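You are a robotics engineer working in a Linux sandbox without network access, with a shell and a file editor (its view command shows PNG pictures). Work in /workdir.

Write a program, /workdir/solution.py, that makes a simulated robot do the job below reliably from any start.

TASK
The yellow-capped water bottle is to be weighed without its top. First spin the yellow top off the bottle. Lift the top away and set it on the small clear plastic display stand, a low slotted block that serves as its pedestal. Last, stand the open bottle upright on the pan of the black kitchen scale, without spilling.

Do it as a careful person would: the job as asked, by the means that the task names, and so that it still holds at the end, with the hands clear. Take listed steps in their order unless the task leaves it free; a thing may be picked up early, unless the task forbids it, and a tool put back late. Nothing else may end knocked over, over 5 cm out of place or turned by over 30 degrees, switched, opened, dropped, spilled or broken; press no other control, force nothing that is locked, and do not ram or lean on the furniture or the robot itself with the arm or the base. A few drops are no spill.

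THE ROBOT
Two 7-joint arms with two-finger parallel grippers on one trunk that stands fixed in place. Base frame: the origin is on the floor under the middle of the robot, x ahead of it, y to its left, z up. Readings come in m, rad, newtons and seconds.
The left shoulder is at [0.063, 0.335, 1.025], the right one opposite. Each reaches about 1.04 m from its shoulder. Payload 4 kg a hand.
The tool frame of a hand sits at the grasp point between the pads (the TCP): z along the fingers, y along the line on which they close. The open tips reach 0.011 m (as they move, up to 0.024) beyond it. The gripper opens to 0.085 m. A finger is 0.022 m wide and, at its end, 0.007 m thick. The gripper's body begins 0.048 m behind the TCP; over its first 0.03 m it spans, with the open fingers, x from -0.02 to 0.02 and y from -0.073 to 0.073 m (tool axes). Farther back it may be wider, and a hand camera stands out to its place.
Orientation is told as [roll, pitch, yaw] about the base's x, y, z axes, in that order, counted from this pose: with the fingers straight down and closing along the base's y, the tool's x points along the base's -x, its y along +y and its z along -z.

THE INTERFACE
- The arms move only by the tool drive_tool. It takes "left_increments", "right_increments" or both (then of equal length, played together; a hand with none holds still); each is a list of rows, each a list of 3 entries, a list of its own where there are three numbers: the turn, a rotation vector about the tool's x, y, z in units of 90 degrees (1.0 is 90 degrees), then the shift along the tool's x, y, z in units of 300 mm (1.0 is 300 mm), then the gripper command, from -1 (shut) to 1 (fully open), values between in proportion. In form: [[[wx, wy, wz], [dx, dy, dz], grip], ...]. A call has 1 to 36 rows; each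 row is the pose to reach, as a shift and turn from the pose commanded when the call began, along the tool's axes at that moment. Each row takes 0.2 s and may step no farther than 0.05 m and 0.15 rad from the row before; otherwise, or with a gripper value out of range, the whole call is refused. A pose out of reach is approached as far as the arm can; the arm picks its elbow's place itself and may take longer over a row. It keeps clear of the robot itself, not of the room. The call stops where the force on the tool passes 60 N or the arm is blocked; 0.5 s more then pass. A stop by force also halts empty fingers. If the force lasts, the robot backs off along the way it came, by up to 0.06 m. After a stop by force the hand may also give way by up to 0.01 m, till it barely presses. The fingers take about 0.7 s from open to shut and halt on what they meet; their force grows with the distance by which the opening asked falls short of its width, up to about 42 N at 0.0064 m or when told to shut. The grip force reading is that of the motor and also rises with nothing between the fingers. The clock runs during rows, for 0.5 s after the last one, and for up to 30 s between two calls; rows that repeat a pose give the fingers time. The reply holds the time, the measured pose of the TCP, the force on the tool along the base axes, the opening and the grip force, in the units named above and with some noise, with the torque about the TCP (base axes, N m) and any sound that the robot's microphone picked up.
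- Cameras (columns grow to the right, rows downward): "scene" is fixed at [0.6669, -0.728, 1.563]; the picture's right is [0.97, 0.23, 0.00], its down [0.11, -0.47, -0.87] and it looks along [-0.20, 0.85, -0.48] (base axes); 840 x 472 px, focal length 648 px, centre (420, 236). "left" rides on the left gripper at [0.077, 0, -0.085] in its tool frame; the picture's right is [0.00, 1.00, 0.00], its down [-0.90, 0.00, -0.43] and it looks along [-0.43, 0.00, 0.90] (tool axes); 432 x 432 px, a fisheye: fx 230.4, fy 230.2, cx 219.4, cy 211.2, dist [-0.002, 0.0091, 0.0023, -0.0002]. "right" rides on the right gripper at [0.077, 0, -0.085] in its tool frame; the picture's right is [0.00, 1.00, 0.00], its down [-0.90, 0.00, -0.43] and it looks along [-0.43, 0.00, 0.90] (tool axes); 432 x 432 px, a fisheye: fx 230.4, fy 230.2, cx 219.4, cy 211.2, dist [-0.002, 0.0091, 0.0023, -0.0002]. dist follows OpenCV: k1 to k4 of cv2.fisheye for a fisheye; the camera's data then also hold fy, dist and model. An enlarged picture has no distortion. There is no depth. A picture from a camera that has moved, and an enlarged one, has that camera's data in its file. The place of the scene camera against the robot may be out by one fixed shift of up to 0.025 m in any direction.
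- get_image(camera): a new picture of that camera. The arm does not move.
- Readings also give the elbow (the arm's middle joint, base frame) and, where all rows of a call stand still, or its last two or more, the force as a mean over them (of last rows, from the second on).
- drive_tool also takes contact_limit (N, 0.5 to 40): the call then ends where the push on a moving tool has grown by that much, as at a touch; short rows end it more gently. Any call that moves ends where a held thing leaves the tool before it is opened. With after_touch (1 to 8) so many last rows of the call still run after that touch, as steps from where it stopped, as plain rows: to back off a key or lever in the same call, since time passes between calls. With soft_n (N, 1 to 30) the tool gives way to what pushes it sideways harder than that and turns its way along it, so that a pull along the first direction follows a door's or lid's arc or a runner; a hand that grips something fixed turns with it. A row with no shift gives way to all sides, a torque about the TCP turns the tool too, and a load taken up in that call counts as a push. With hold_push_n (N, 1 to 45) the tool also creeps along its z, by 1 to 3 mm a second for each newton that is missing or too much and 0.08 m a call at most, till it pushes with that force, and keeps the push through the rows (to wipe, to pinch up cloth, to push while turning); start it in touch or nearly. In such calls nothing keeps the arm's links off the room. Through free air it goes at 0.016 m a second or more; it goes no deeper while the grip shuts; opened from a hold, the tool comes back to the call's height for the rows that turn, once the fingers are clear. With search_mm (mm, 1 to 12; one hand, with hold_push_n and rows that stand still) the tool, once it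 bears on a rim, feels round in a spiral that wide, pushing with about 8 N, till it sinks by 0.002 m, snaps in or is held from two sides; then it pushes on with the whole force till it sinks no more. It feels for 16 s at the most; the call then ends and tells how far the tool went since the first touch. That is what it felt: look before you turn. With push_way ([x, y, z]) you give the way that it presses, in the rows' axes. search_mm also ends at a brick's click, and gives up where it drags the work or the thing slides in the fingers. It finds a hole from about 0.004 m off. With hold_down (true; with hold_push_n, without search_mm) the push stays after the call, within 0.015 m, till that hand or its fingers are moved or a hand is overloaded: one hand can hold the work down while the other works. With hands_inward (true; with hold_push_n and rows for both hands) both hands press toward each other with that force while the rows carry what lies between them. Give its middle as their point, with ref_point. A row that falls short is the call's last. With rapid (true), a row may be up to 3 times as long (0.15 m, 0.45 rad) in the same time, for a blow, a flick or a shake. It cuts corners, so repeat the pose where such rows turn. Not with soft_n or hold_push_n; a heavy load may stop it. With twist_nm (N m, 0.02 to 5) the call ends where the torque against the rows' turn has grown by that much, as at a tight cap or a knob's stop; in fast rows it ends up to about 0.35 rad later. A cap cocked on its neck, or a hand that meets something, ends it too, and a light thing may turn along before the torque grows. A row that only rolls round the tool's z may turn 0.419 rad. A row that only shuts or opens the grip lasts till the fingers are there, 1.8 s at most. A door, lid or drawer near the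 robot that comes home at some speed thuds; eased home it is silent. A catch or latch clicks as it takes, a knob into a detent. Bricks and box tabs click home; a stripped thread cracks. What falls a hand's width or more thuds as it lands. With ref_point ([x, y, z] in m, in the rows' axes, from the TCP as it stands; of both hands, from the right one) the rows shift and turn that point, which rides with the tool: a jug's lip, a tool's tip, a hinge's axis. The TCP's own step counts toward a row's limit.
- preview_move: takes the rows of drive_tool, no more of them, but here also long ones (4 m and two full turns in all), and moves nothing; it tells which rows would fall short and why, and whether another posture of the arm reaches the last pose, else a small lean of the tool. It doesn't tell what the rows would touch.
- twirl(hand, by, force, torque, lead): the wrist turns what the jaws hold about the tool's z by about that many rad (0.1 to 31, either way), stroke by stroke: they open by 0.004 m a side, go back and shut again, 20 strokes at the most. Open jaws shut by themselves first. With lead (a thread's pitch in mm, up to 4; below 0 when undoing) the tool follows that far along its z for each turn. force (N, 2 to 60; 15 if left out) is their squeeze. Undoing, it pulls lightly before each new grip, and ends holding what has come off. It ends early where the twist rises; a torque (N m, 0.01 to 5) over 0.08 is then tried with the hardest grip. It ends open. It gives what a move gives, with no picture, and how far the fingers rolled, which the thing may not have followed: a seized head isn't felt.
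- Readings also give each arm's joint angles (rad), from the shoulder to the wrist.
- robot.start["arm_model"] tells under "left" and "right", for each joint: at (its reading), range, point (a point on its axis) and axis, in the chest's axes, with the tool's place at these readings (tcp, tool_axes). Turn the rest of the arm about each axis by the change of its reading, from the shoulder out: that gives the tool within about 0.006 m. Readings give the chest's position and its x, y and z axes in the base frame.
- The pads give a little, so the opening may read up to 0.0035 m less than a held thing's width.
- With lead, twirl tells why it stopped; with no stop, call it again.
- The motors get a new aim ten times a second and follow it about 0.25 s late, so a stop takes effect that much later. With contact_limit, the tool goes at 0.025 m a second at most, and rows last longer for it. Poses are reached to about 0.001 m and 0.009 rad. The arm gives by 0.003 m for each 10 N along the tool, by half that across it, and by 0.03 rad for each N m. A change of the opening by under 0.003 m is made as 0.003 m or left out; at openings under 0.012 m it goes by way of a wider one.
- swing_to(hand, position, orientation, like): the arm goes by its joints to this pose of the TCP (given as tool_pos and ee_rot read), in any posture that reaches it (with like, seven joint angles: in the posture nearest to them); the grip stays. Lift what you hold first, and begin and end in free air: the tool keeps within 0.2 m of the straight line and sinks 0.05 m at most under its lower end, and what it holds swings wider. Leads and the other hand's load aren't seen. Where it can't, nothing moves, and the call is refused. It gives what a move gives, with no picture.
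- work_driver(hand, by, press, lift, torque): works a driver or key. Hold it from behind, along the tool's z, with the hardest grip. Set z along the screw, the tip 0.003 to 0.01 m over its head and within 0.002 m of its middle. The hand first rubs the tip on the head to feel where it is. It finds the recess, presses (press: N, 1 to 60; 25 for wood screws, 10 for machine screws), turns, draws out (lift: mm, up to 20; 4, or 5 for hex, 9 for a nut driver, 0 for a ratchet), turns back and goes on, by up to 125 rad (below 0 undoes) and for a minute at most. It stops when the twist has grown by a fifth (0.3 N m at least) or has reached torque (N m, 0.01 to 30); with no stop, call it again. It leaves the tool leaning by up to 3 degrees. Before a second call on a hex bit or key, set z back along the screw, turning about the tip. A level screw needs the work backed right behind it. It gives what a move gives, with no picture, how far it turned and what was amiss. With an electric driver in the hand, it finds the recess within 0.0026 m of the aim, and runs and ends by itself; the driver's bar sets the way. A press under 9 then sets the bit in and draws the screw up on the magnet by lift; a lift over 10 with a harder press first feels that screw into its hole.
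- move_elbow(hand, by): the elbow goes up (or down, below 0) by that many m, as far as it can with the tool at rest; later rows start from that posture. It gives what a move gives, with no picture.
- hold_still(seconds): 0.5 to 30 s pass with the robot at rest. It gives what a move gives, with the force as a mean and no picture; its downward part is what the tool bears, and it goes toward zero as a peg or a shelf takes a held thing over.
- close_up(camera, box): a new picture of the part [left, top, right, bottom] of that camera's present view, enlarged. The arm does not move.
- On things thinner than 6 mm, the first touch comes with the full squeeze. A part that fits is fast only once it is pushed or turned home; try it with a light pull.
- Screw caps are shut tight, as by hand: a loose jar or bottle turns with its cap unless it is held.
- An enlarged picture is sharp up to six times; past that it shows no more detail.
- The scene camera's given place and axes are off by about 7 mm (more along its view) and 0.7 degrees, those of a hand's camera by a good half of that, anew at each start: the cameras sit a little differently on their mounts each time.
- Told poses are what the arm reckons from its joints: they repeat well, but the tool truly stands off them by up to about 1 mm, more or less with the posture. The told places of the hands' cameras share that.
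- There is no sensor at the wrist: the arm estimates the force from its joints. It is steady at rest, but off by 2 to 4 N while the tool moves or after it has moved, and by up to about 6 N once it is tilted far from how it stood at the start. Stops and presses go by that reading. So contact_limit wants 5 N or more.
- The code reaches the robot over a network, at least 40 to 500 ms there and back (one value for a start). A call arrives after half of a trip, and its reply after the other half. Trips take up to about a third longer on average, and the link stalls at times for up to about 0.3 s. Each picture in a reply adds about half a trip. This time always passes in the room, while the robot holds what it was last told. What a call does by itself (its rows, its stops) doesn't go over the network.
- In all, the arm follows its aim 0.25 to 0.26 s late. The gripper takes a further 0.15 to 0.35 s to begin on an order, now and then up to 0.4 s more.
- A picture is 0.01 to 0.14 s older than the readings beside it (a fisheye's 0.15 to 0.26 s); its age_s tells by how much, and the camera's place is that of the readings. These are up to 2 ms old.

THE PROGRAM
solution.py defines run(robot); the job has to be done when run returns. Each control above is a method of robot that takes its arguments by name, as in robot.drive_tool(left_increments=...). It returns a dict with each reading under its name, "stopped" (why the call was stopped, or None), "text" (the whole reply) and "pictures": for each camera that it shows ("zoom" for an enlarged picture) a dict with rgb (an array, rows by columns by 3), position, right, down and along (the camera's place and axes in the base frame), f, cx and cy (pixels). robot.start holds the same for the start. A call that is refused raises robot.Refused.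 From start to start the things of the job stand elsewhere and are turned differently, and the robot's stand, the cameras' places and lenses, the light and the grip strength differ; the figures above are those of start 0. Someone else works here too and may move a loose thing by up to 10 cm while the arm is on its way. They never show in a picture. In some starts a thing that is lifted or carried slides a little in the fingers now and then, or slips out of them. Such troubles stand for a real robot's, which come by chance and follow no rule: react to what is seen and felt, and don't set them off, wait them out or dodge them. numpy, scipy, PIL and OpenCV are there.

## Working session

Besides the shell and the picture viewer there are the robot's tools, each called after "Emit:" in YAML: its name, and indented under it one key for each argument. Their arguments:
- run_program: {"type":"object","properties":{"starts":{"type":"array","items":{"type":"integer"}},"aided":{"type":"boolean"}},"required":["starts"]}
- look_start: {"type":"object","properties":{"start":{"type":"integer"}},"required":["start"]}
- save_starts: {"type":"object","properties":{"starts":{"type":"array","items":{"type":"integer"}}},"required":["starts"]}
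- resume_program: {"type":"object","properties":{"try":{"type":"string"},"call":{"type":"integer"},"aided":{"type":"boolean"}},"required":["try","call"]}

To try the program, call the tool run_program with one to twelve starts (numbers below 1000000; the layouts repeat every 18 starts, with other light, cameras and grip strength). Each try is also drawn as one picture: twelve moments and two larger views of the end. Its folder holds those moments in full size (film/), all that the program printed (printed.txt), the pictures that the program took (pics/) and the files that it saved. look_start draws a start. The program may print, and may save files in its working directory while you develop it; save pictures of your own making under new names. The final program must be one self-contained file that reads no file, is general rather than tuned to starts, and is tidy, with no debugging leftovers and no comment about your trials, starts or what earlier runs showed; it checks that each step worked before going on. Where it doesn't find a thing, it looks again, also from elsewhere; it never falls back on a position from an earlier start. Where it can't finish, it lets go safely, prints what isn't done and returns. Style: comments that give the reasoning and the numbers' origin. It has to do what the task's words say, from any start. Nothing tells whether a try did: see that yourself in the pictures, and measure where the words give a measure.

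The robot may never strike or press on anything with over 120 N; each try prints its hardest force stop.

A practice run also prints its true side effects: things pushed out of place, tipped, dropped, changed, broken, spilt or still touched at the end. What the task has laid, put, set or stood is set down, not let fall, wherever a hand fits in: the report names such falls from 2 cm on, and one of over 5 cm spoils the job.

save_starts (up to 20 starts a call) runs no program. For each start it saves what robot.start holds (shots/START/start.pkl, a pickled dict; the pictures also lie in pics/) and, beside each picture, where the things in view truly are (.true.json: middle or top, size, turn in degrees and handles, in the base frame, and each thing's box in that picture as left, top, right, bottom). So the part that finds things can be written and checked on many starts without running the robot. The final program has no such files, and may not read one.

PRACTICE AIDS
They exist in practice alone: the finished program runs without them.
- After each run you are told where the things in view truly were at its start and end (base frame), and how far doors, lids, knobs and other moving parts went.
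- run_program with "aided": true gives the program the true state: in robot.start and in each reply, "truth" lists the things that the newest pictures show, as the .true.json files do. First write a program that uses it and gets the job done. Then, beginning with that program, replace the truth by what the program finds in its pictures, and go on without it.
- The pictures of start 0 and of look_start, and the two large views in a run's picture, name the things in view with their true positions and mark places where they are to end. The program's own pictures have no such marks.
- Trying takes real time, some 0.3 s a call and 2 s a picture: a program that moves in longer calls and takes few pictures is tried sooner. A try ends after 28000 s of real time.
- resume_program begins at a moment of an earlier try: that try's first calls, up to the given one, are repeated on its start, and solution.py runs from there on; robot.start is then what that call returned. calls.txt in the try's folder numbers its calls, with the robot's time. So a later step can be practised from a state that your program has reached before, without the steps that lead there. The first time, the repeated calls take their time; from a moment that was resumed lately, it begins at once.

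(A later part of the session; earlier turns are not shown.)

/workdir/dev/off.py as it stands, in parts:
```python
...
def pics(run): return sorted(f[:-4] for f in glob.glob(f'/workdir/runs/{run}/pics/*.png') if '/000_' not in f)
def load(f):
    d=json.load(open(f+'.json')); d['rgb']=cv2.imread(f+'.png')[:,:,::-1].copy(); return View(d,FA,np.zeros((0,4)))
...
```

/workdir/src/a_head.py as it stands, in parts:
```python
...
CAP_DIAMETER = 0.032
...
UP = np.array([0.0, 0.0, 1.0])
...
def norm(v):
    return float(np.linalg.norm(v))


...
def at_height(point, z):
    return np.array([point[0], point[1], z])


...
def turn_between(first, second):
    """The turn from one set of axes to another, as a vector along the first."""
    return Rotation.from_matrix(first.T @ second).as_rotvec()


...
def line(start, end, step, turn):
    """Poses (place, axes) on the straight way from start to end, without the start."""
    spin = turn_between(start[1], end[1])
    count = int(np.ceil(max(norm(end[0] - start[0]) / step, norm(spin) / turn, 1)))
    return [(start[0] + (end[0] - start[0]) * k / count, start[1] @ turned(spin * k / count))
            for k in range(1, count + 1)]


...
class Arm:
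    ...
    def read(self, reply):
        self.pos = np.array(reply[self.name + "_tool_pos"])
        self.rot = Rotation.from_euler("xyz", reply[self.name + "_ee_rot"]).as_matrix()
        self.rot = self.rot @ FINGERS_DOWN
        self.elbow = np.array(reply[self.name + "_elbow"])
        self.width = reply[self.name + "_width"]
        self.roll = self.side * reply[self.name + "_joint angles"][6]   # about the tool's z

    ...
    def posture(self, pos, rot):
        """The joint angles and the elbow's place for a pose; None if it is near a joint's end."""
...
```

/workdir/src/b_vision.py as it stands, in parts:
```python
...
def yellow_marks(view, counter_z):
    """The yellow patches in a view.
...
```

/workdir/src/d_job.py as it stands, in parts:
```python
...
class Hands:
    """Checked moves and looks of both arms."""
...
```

Emit:
run_program:
  starts: [212,213]
  aided: true

```text
start 212: the program ran to its end; ended at 191 s after 91 calls; force stops 0; side effects: none; picture: runs/023_start212/film.png
truly, at the start (base frame, m): water bottle middle [0.68, -0.089, 1.016], turned -154.0 degrees; lid middle [0.68, -0.089, 1.12], turned -154.0 degrees; slotted display stand middle [0.519, 0.12, 0.917], turned -138.0 degrees; kitchen scale pan top [0.846, 0.14, 0.928], turned -90.0 degrees; microfibre cloth middle [0.529, -0.552, 0.913], its own corners [[0.4, -0.411, 0.913], [0.387, -0.671, 0.913], [0.65, -0.687, 0.913], [0.663, -0.427, 0.913]], 100% lying open; index card middle [0.52, 0.37, 0.911], turned 180.0 degrees
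truly, at the end (base frame, m): water bottle middle [0.839, 0.142, 1.034], turned -143.0 degrees; lid middle [0.518, 0.119, 0.93], turned 116.0 degrees; slotted display stand middle [0.519, 0.12, 0.917], turned -138.0 degrees; kitchen scale pan top [0.846, 0.14, 0.928], turned -90.0 degrees; kitchen scale tare button middle [0.742, 0.085, 0.929], slid to -0.0 (shut 0.0, open 0.002); kitchen scale middle [0.828, 0.14, 0.919], turned -90.0 degrees; pen pot middle [0.878, -0.04, 0.959], turned -90.0 degrees; microfibre cloth middle [0.529, -0.552, 0.913], its own corners [[0.4, -0.411, 0.913], [0.387, -0.671, 0.913], [0.65, -0.687, 0.913], [0.663, -0.427, 0.913]], 100% lying open; index card middle [0.52, 0.37, 0.911], turned 180.0 degrees; socket switch middle [0.983, -0.166, 1.147], turned to -7.0 degrees (shut -7.0, open 7.0); ink pad middle [0.558, -0.23, 0.918], turned -90.0 degrees; second socket switch middle [0.983, -0.195, 1.147], turned to 7.0 degrees (shut -7.0, open 7.0)
truly, parts that move: kitchen scale tare button slides from 0 (shut) to 2 (open) mm: -0 at the start, -0 to -0 on the way, -0 at the end; socket switch turns from -7 (shut) to 7 (open) degrees: -7 at the start, -7 to -7 on the way, -7 at the end; second socket switch turns from -7 (shut) to 7 (open) degrees: 7 at the start, 7 to 7 on the way, 7 at the end

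start 213: the program ran to its end; ended at 273 s after 141 calls; force stops 0; side effects: none; picture: runs/023_start213/film.png
truly, at the start (base frame, m): water bottle middle [0.825, -0.119, 1.016], turned 33.0 degrees; lid middle [0.825, -0.119, 1.12], turned 33.0 degrees; slotted display stand middle [0.68, -0.082, 0.917], turned -85.0 degrees; kitchen scale pan top [0.822, 0.08, 0.928], turned -90.0 degrees; index card middle [0.57, 0.27, 0.911], turned 180.0 degrees; ink pad middle [0.608, -0.33, 0.918], turned -90.0 degrees
truly, at the end (base frame, m): water bottle middle [0.816, 0.081, 1.034], turned 48.0 degrees; lid middle [0.679, -0.083, 0.93], turned -11.0 degrees; slotted display stand middle [0.678, -0.082, 0.917], turned -83.0 degrees; kitchen scale pan top [0.822, 0.08, 0.928], turned -90.0 degrees; kitchen scale tare button middle [0.718, 0.025, 0.929], slid to -0.0 (shut 0.0, open 0.002); kitchen scale middle [0.804, 0.08, 0.919], turned -90.0 degrees; index card middle [0.57, 0.27, 0.911], turned 180.0 degrees; pen pot middle [0.928, -0.14, 0.959], turned -90.0 degrees; ink pad middle [0.608, -0.33, 0.918], turned -90.0 degrees; microfibre cloth middle [0.579, -0.652, 0.913], its own corners [[0.45, -0.511, 0.913], [0.437, -0.771, 0.913], [0.7, -0.787, 0.913], [0.713, -0.527, 0.913]], 100% lying open
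truly, parts that move: kitchen scale tare button slides from 0 (shut) to 2 (open) mm: -0 at the start, -0 to -0 on the way, -0 at the end; socket switch turns from -7 (shut) to 7 (open) degrees: -7 at the start, -7 to -7 on the way, -7 at the end; second socket switch turns from -7 (shut) to 7 (open) degrees: 7 at the start, 7 to 7 on the way, 7 at the end
```

```bash
cd /workdir; sed -n '20,30p' runs/023_start212/log.txt | cut -c1-150; cat src/a_head.py src/b_vision.py src/c_plan.py src/d_job.py > solution.py; cat >> solution.py <<'E'

def run(robot):
    np.set_printoptions(precision=3, suppress=True)
    H = Hands(robot); a = H.arms[0]
    print(a.pos, a.rot[:, 2], robot.start["left_joint angles"], a.elbow, H.arms[1].pos, robot.start["right_elbow"], robot.start["right_joint angles"])
    print(a.posture(*a.pose))
    goal = (a.pos - 0.05 * UP, a.rot)
    print(a.posture(*goal))
    rows = [[[0, 0, 0], (a.rot.T @ (p - a.pos) / 0.3).tolist(), 1] for p, _ in line(a.pose, goal, 0.025, 1) + [goal]]
    print(robot.preview_move(left_increments=rows)["text"][:600])
    for k in range(3):
        rows = [[(turn_between(a.rot, r) / (np.pi / 2)).tolist(), (a.rot.T @ (p - a.pos) / 0.3).tolist(), 1] for p, r in line(a.pose, goal, 0.025, 0.12) + [goal]]
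        r = robot.drive_tool(left_increments=rows); a.read(r)
        print(a.pos - goal[0], turn_between(a.rot, goal[1]), r["left_joint angles"], r["stopped"], [l for l in r["text"].split("\n") if not l.startswith(("left_", "right_", "chest"))])
E
```

```text
< survey None stand ([.5182 .1195 .9260] 0.7210) pan [.8405 .1386 .9300] z 0.9120 foot [.6779 -.0906 .9120]
> share_out
< share_out None holder left
> take_bottle
   #17 68s swing l [.5709 -.0169 1.2723] w0.0853 Fz-0.9 q3 -0.1 q7 -0.0  
> approach R 1
   #18 69s drive l [.5711 -.0169 1.2214] w0.0853 Fz-0.7 q3 -0.0 q7 -0.0  
   #19 pic9 l 
< sight_mark [.6756 -.0888 1.1185] 
   #20 71s drive l [.5890 -.0288 1.1519] w0.0853 Fz-0.4 q3 -0.0 q7 -0.0  
   #21 pic10 l 
```

Emit:
resume_program:
  try: "022_start212"
  call: 17

```text
start 212: the program ran to its end; ended at 77 s after 4 calls; force stops 0; side effects: none; picture: runs/024_start212/film.png
truly, at the start (base frame, m): water bottle middle [0.68, -0.089, 1.016], turned -154.0 degrees; lid middle [0.68, -0.089, 1.12], turned -154.0 degrees; slotted display stand middle [0.519, 0.12, 0.917], turned -138.0 degrees; kitchen scale pan top [0.846, 0.14, 0.928], turned -90.0 degrees; microfibre cloth middle [0.529, -0.552, 0.913], its own corners [[0.4, -0.411, 0.913], [0.387, -0.671, 0.913], [0.65, -0.687, 0.913], [0.663, -0.427, 0.913]], 100% lying open; index card middle [0.52, 0.37, 0.911], turned 180.0 degrees
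truly, at the end (base frame, m): water bottle middle [0.68, -0.089, 1.016], turned -154.0 degrees; lid middle [0.68, -0.089, 1.12], turned -154.0 degrees; slotted display stand middle [0.519, 0.12, 0.917], turned -138.0 degrees; kitchen scale pan top [0.846, 0.14, 0.928], turned -90.0 degrees; kitchen scale tare button middle [0.742, 0.085, 0.929], slid to -0.0 (shut 0.0, open 0.002); ink pad middle [0.558, -0.23, 0.918], turned -90.0 degrees; microfibre cloth middle [0.529, -0.552, 0.913], its own corners [[0.4, -0.411, 0.913], [0.387, -0.671, 0.913], [0.65, -0.687, 0.913], [0.663, -0.427, 0.913]], 100% lying open; pen pot middle [0.878, -0.04, 0.959], turned -90.0 degrees; kitchen scale middle [0.828, 0.14, 0.919], turned -90.0 degrees; socket switch middle [0.983, -0.166, 1.147], turned to -7.0 degrees (shut -7.0, open 7.0)
truly, parts that move: kitchen scale tare button slides from 0 (shut) to 2 (open) mm: -0 at the start, -0 to -0 on the way, -0 at the end; socket switch turns from -7 (shut) to 7 (open) degrees: -7 at the start, -7 to -7 on the way, -7 at the end; second socket switch turns from -7 (shut) to 7 (open) degrees: 7 at the start, 7 to 7 on the way, 7 at the end
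[ 0.57  -0.017  1.272] [ 0.824 -0.567  0.   ] [0.536, 0.105, -0.059, 2.04, 0.014, -0.572, -0.005] [0.1   0.312 1.443] [ 0.45  -0.46   1.279] [0.0791, -0.364, 1.4442] [-0.934, 0.091, 0.021, 1.388, -0.902, 1.693, 1.548]
(array([ 0.609,  0.106,  0.   ,  2.042, -0.012, -0.578,  0.01 ]), array([0.099, 0.309, 1.443]))
(array([ 0.609,  0.191,  0.   ,  2.139, -0.01 , -0.759,  0.007]), array([0.128, 0.289, 1.438]))
every row is in reach
[0. 0. 0.] [-0.  0.  0.] [0.536, 0.188, -0.061, 2.138, 0.009, -0.752, 0.005] None ['time_s: 74.9', "left joints allow a turn about the tool's z of: [5.934, -6.109]"]
[ 0.  0. -0.] [-0.  0.  0.] [0.536, 0.19, -0.061, 2.138, 0.009, -0.754, 0.005] None ['time_s: 75.9', "left joints allow a turn about the tool's z of: [5.934, -6.109]"]
[-0.    -0.001  0.   ] [-0.001  0.     0.   ] [0.538, 0.19, -0.061, 2.136, 0.003, -0.754, 0.009] None ['time_s: 77.0', "left joints allow a turn about the tool's z of: [5.934, -6.109]"]
```

```bash
cd /workdir; cat src/a_head.py src/b_vision.py src/c_plan.py src/d_job.py > solution.py; cat >> solution.py <<'E'

def run(robot):
    np.set_printoptions(precision=4, suppress=True)
    H = Hands(robot); a = H.arms[0]
    print(robot.start["text"][:900]); print(a.rot)
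    for k in range(3):
        r = robot.hold_still(seconds=0.5); print(r["left_tool_pos"], r["left_ee_rot"])
E
```

```text
(no output)
```

Emit:
resume_program:
  try: "022_start212"
  call: 19

```text
start 212: the program ran to its end; ended at 79 s after 3 calls; force stops 0; side effects: none; picture: runs/025_start212/film.png
truly, at the start (base frame, m): water bottle middle [0.68, -0.089, 1.016], turned -154.0 degrees; lid middle [0.68, -0.089, 1.12], turned -154.0 degrees; slotted display stand middle [0.519, 0.12, 0.917], turned -138.0 degrees; kitchen scale pan top [0.846, 0.14, 0.928], turned -90.0 degrees; microfibre cloth middle [0.529, -0.552, 0.913], its own corners [[0.4, -0.411, 0.913], [0.387, -0.671, 0.913], [0.65, -0.687, 0.913], [0.663, -0.427, 0.913]], 100% lying open; index card middle [0.52, 0.37, 0.911], turned 180.0 degrees
truly, at the end (base frame, m): water bottle middle [0.68, -0.089, 1.016], turned -154.0 degrees; lid middle [0.68, -0.089, 1.12], turned -154.0 degrees; slotted display stand middle [0.519, 0.12, 0.917], turned -138.0 degrees; kitchen scale pan top [0.846, 0.14, 0.928], turned -90.0 degrees; kitchen scale tare button middle [0.742, 0.085, 0.929], slid to -0.0 (shut 0.0, open 0.002); ink pad middle [0.558, -0.23, 0.918], turned -90.0 degrees; microfibre cloth middle [0.529, -0.552, 0.913], its own corners [[0.4, -0.411, 0.913], [0.387, -0.671, 0.913], [0.65, -0.687, 0.913], [0.663, -0.427, 0.913]], 100% lying open; pen pot middle [0.878, -0.04, 0.959], turned -90.0 degrees; kitchen scale middle [0.828, 0.14, 0.919], turned -90.0 degrees; socket switch middle [0.983, -0.166, 1.147], turned to -7.0 degrees (shut -7.0, open 7.0)
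truly, parts that move: kitchen scale tare button slides from 0 (shut) to 2 (open) mm: -0 at the start, -0 to -0 on the way, -0 at the end; socket switch turns from -7 (shut) to 7 (open) degrees: -7 at the start, -7 to -7 on the way, -7 at the end
time_s: 75.6
left_tool_pos: [0.5698, -0.0166, 1.2229]
left_ee_rot: [-2.208, 1.571, 0.387]
left_ft_force: [-0.3, -1.7, 0.7]
left_wrist_torque: [-0.02, -0.04, 0.33]
left_width: 0.0853
left_gripper_force: 0.2
left_joint angles: [0.606, 0.19, -0.045, 2.136, -0.148, -0.763, 0.119]
left_elbow: [0.1279, 0.289, 1.4379]
right_tool_pos: [0.4496, -0.4597, 1.2795]
right_ee_rot: [-0.002, 0.895, -2.443]
right_ft_force: [0.1, 2.0, -0.6]
right_wrist_torque: [-0.11, -0.14, -0.15]
right_width: 0.0853
right_gripper_force: 0.2
right_joint angles: [-0.934, 0.091, 0.021, 1.388, -0.902, 1.693, 1.548]
right_elbow: [0.0791, -0.364, 1.4442]
left joints allow a turn about the tool's z of: [3.142, -6.109]
chest position: [0.0001, 0.0, 1.0249]
chest axes: [[1.0, 0.0, 0.0], [0.0, 1.0, 0.0], [0.0, 0.0, 1.0]]
[[ 0.0002 -0.5198  0.8543]
 [ 0.0001 -0.8543 -0.5198]
 [ 1.      0.0002 -0.0001]]
[0.5699, -0.0165, 1.2228] [-2.131, 1.571, 0.464]
[0.5699, -0.0165, 1.2229] [-2.175, 1.571, 0.421]
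[0.5699, -0.0165, 1.2229] [-2.163, 1.571, 0.433]
```

```bash
cd /workdir; cat src/a_head.py src/b_vision.py src/c_plan.py src/d_job.py > solution.py; cat >> solution.py <<'E'

def run(robot):
    H = Hands(robot); a = H.arms[0]
    def show(r): a.read(r); print(r["left_ee_rot"], "yaw %.3f" % np.arctan2(a.rot[1, 2], a.rot[0, 2]), r["left_joint angles"])
    show(robot.start)
    for k in range(6): show(robot.hold_still(seconds=0.5))
E
```

```text
(no output)
```

Emit:
resume_program:
  try: "022_start212"
  call: 18

```text
start 212: the program ran to its end; ended at 81 s after 6 calls; force stops 0; side effects: none; picture: runs/026_start212/film.png
truly, at the start (base frame, m): water bottle middle [0.68, -0.089, 1.016], turned -154.0 degrees; lid middle [0.68, -0.089, 1.12], turned -154.0 degrees; slotted display stand middle [0.519, 0.12, 0.917], turned -138.0 degrees; kitchen scale pan top [0.846, 0.14, 0.928], turned -90.0 degrees; microfibre cloth middle [0.529, -0.552, 0.913], its own corners [[0.4, -0.411, 0.913], [0.387, -0.671, 0.913], [0.65, -0.687, 0.913], [0.663, -0.427, 0.913]], 100% lying open; index card middle [0.52, 0.37, 0.911], turned 180.0 degrees
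truly, at the end (base frame, m): water bottle middle [0.68, -0.089, 1.016], turned -154.0 degrees; lid middle [0.68, -0.089, 1.12], turned -154.0 degrees; slotted display stand middle [0.519, 0.12, 0.917], turned -138.0 degrees; kitchen scale pan top [0.846, 0.14, 0.928], turned -90.0 degrees; kitchen scale tare button middle [0.742, 0.085, 0.929], slid to -0.0 (shut 0.0, open 0.002); ink pad middle [0.558, -0.23, 0.918], turned -90.0 degrees; microfibre cloth middle [0.529, -0.552, 0.913], its own corners [[0.4, -0.411, 0.913], [0.387, -0.671, 0.913], [0.65, -0.687, 0.913], [0.663, -0.427, 0.913]], 100% lying open; pen pot middle [0.878, -0.04, 0.959], turned -90.0 degrees; kitchen scale middle [0.828, 0.14, 0.919], turned -90.0 degrees; socket switch middle [0.983, -0.166, 1.147], turned to -7.0 degrees (shut -7.0, open 7.0)
truly, parts that move: kitchen scale tare button slides from 0 (shut) to 2 (open) mm: -0 at the start, -0 to -0 on the way, -0 at the end; socket switch turns from -7 (shut) to 7 (open) degrees: -7 at the start, -7 to -7 on the way, -7 at the end
[-1.957, 1.571, 0.583] yaw -0.602 [0.538, 0.19, -0.054, 2.14, 0.017, -0.759, 0.0]
[-1.972, 1.571, 0.567] yaw -0.603 [0.538, 0.188, -0.054, 2.138, 0.017, -0.757, 0.0]
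[-1.904, 1.571, 0.635] yaw -0.603 [0.538, 0.19, -0.054, 2.138, 0.017, -0.757, 0.0]
[-1.914, 1.571, 0.625] yaw -0.603 [0.538, 0.19, -0.054, 2.138, 0.017, -0.757, 0.0]
[-1.916, 1.571, 0.623] yaw -0.603 [0.538, 0.19, -0.054, 2.138, 0.017, -0.757, 0.0]
[-1.92, 1.571, 0.62] yaw -0.602 [0.538, 0.19, -0.054, 2.138, 0.017, -0.757, 0.0]
[-1.917, 1.571, 0.623] yaw -0.602 [0.538, 0.19, -0.054, 2.138, 0.017, -0.757, 0.0]
```

```bash
cd /workdir; sed -n '/> spin_off/,/> weigh/p' runs/023_start213/log.txt | grep -v "sight_mark\|^> seat\|^> touch\|^> make_way" | sed 's/STOP stopped in row \([0-9]*\).*li/STOP/; s/ q3.*q7 [-0-9.]*//' | cut -c1-130 | head -90
```

```text
> spin_off
   #79 169s twirl r [.5226 -.2030 1.1469] w0.0312 Fz0.8 STOP it has come off its thread and is still held B .523 -.202 1.017 | C .
   #80 172s drive r [.5227 -.2029 1.1835] w0.0312 Fz0.9  C .522 -.203 1.166 t1
   #81 175s drive r [.5225 -.2024 1.1836] w0.0312 Fz1.6  C .522 -.202 1.166
> set_cap
> get_cap
   #82 178s drive r [.6749 -.0862 1.1820] w0.0312 Fz1.3  C .680 -.083 1.165 t21
> stand_has_moved
   #83 pic31 r C .680 -.084 1.165 t21
< stand_has_moved False stand ([.6801 -.0840 .9237] 1.6670)
   #84 182s drive r [.6791 -.0842 .9699] w0.0000 Fz0.3 STOP stopped in row 10 (right hand): the held thing left the tool; the comm
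   #85 183s drive r [.6801 -.0841 .9689] w0.0000 Fz1.6  
   #86 185s drive r [.6743 -.0863 1.1823] w0.0000 Fz0.6  
> get_cap
> cap_on_neck
   #87 pic32 l 
< cap_on_neck False 
> fetch_cap
   #88 187s drive r [.6745 -.0866 1.1822] w0.0552 Fz0.5  
> rest_capper
   #89 190s drive r [.4488 -.4601 1.2790] w0.0552 Fz1.8  
> seek r fn the cap
   #90 195s swing r [.4001 -.2999 1.2601] w0.0552 Fz0.8  
   #91 pic33 r 
   #92 198s swing r [.5606 -.1000 1.2296] w0.0552 Fz2.1  
   #93 pic34 r 
< seek [.6782 -.0804 .9233] 
> look_down [.6782 -.0804 .9233] 0.3917
   #94 200s drive r [.6041 -.1116 1.1838] w0.0552 Fz2.6  
   #95 pic35 r 
< look_down view 
< sight_cap ([.6757 -.0810 .9168] None) 
   #96 204s drive r [.6694 -.0833 1.1821] w0.0552 Fz1.2  
   #97 206s drive r [.6740 -.0819 1.0583] w0.0552 Fz0.6  
   #98 210s drive r [.6747 -.0804 .9591] w0.0552 Fz1.5  
   #99 213s drive r [.6757 -.0799 .9335] w0.0552 Fz2.5 STOP stopped in row 10 (right hand): the force on the tool changed by as mu
< touch_down True 
> pinch_cap 0.0030
   #100 214s drive r [.6752 -.0809 .9408] w0.0552 Fz0.9  C .676 -.080 .930
   #101 216s drive r [.6756 -.0810 .9411] w0.0312 Fz1.5  C .675 -.080 .931 t1 | S .679 -.083 .917
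   #102 218s drive r [.6730 -.0819 1.0584] w0.0312 Fz1.5  C .675 -.081 1.048 t11 | S .678 -.082 .917
   #103 220s drive r [.6697 -.0843 1.1825] w0.0312 Fz1.1  C .673 -.082 1.173 t21
   #104 222s drive r [.6745 -.0859 1.1825] w0.0312 Fz3.4  C .678 -.084 1.173 t21
> stand_has_moved
   #105 pic36 r 
< stand_has_moved False stand ([.6801 -.0840 .9237] 1.6670)
   #106 225s drive r [.6792 -.0840 .9700] w0.0312 Fz1.9  C .679 -.083 .960 t1
   #107 228s drive r [.6792 -.0838 .9410] w0.0312 Fz2.2 STOP stopped in row 10 (right hand): the force on the tool changed by as m
< touch_down True 
   #108 230s drive r [.6793 -.0838 .9408] w0.0548 Fz1.3  C .679 -.083 .930
   #109 231s drive r [.6801 -.0843 .9688] w0.0548 Fz0.4  
   #110 234s drive r [.6750 -.0859 1.1821] w0.0548 Fz2.2  
> cap_sits
   #111 pic37 r 
< cap_sits True 
> rest_capper
   #112 238s drive r [.4498 -.4605 1.2803] w0.0548 Fz2.0  
> weigh
```

View /workdir/runs/022_start213/film.png

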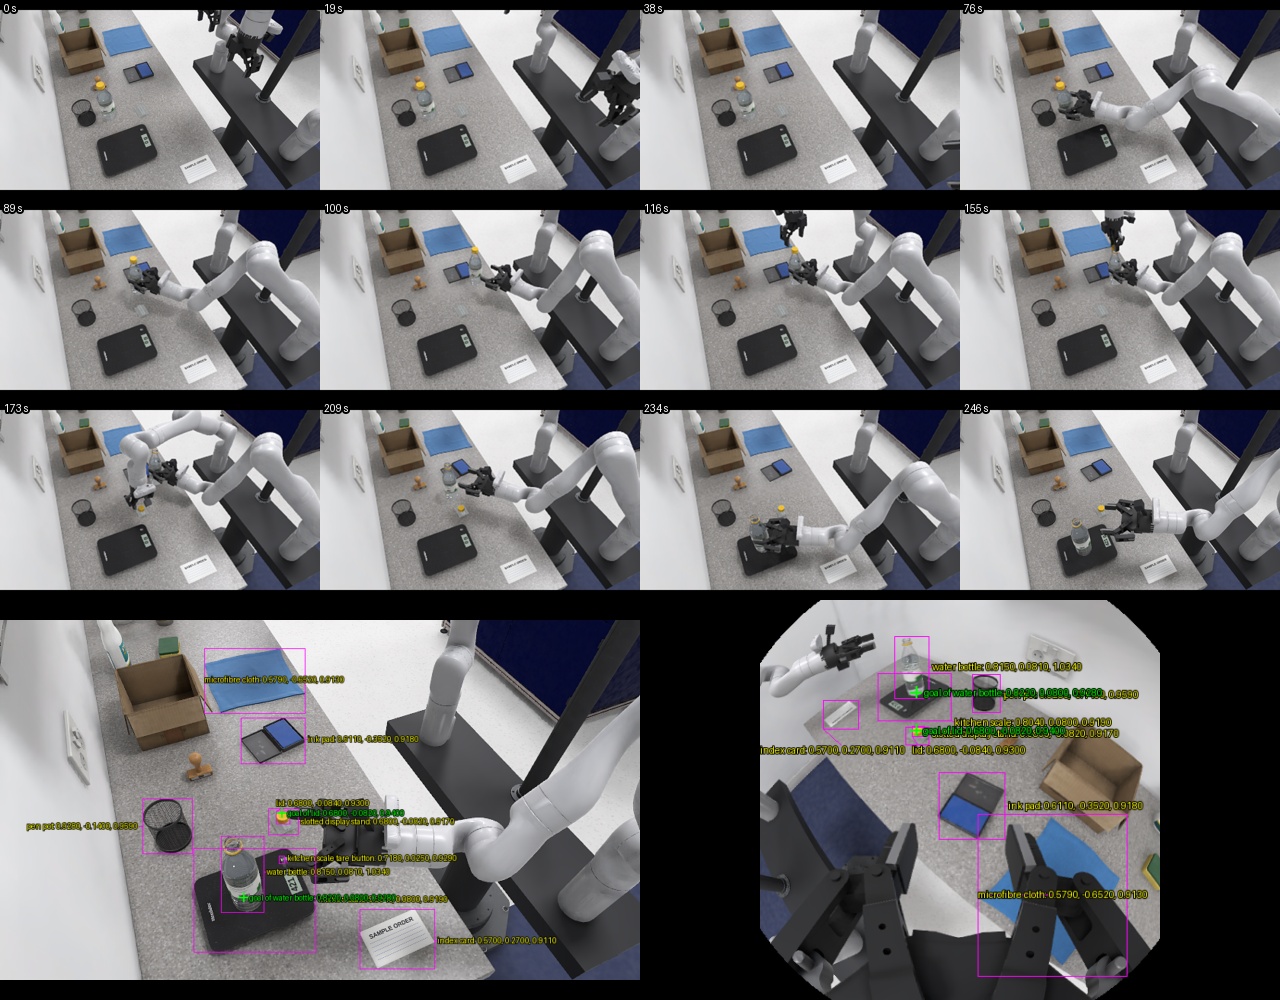

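```bash
cd /workdir; cat > dev/t.py <<'E'
import sys; sys.path.insert(0,'dev')
from off import *
F=pics('022_start213')[12:28]; T=[]
for f in F:
    v=load(f); j=json.load(open(f+'.json'))
    ax=np.array(j['along']); z=at_height(ax,0)/norm(ax[:2]); tcp=v.pos+0.085*z-0.077*UP
    print(f[-12:],tcp, end=' ')
    ms=[v.pos+CAP_DIAMETER/m.width*m.ray for m in yellow_marks(v,0.911)]
    print([m for m in ms if norm(m-tcp)<0.2][:1])
    T.append(cv2.resize(v.rgb,(300,300)))
cv2.imwrite('dev/m.png',np.vstack([np.hstack(T[2:7]),np.hstack(T[7:12])])[:,:,::-1])
E
python3 dev/t.py; ls runs/022_start213/film; sed -n '28,60p' runs/022_start213/calls.txt | tr '\n' ';'
```

```text
ics/033_left [ 0.812 -0.11   1.016] [array([ 0.827, -0.117,  1.12 ])]
ics/037_left [ 0.826 -0.121  1.015] [array([ 0.828, -0.117,  1.121])]
ics/039_left [ 0.826 -0.12   1.027] [array([ 0.828, -0.117,  1.133])]
ics/042_left [ 0.772 -0.153  1.027] [array([ 0.774, -0.149,  1.133])]
ics/044_left [ 0.733 -0.189  1.028] [array([ 0.735, -0.186,  1.134])]
ics/047_left [ 0.658 -0.201  1.026] [array([ 0.66 , -0.198,  1.132])]
ics/049_left [ 0.578 -0.204  1.028] [array([ 0.578, -0.198,  1.129])]
ics/052_left [ 0.541 -0.234  1.032] [array([ 0.542, -0.228,  1.133])]
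ics/058_left [ 0.503 -0.17   1.015] [array([ 0.548, -0.239,  1.12 ])]
ics/060_left [ 0.534 -0.224  1.016] [array([ 0.545, -0.234,  1.12 ])]
cs/066_right [ 0.543 -0.247  1.183] [array([ 0.542, -0.24 ,  1.112])]
cs/069_right [ 0.539 -0.233  1.183] [array([ 0.543, -0.237,  1.117])]
cs/083_right [ 0.701 -0.078  1.191] [array([ 0.679, -0.086,  1.168])]
cs/090_right [ 0.702 -0.078  1.192] []
ics/092_left [ 0.542 -0.235  1.016] [array([ 0.549, -0.239,  1.114])]
cs/093_right [ 0.5   -0.418  1.315] []
00_0s.png
01_19s.png
02_38s.png
03_76s.png
04_89s.png
05_100s.png
06_116s.png
07_155s.png
08_173s.png
09_209s.png
10_234s.png
11_246s.png
28 75.8 s drive_tool;29 77.8 s drive_tool;30 78.8 s get_image;31 80.5 s drive_tool;32 80.7 s get_image;33 83.4 s drive_tool;34 83.6 s get_image;35 86.2 s drive_tool;36 86.4 s get_image;37 89.1 s drive_tool;38 89.3 s get_image;39 92.0 s drive_tool;40 92.2 s get_image;41 94.6 s drive_tool;42 94.8 s get_image;43 96.9 s drive_tool;44 98.4 s drive_tool;45 100.3 s drive_tool;46 101.4 s drive_tool;47 101.5 s get_image;48 103.2 s drive_tool;49 103.4 s get_image;50 104.9 s drive_tool;51 106.9 s drive_tool;52 107.8 s drive_tool;53 110.7 s drive_tool;54 110.9 s get_image;55 116.3 s drive_tool;56 116.5 s get_image;57 118.6 s drive_tool;58 119.7 s drive_tool;59 122.0 s drive_tool;60 123.1 s drive_tool;
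```

View /workdir/dev/m.png

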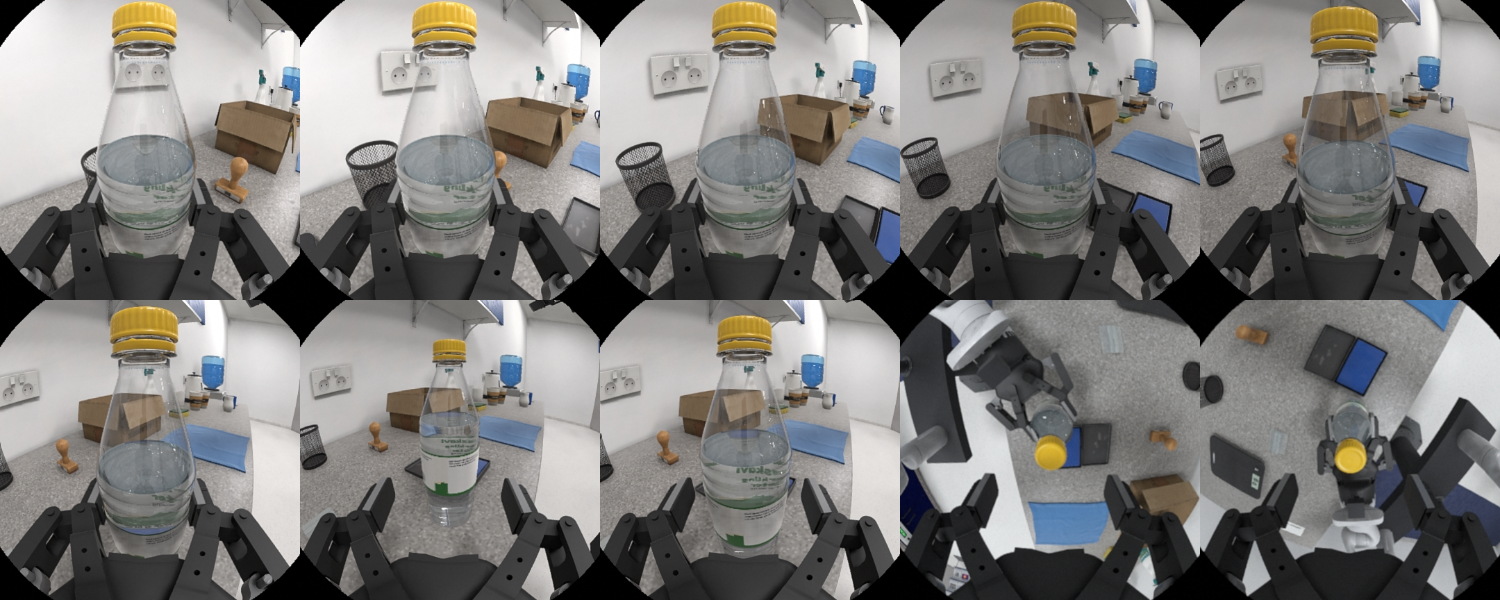

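```bash
cd /workdir; sed -i "s/\[12:28\]/[26:40]/; s/T\[2:7\]/T[0:5]/; s/T\[7:12\]/T[5:10]/; s/CAP_DIAMETER/RING_DIAMETER/" dev/t.py; python3 dev/t.py
```

```text
ics/092_left [ 0.542 -0.235  1.016] [array([ 0.546, -0.234,  1.113])]
cs/093_right [ 0.5   -0.418  1.315] []
ics/094_left [ 0.542 -0.235  1.016] [array([ 0.546, -0.234,  1.113])]
ics/097_left [ 0.542 -0.235  1.053] [array([ 0.532, -0.213,  1.106])]
ics/098_left [ 0.542 -0.235  1.053] [array([ 0.532, -0.213,  1.106])]
cs/099_right [ 0.5   -0.417  1.315] []
ics/102_left [ 0.542 -0.235  1.065] [array([ 0.531, -0.213,  1.118])]
ics/104_left [ 0.542 -0.235  1.072] [array([ 0.531, -0.213,  1.125])]
ics/106_left [ 0.614 -0.213  1.073] [array([ 0.6  , -0.191,  1.12 ])]
ics/109_left [ 0.686 -0.184  1.08 ] [array([ 0.691, -0.185,  1.105])]
ics/114_left [ 0.585 -0.073  1.22 ] []
ics/116_left [ 0.622 -0.111  1.151] [array([ 0.709, -0.204,  1.084])]
ics/119_left [ 0.633 -0.125  1.082] [array([ 0.69 , -0.183,  1.107])]
ics/121_left [ 0.64  -0.134  1.016] [array([ 0.691, -0.185,  1.111])]
```

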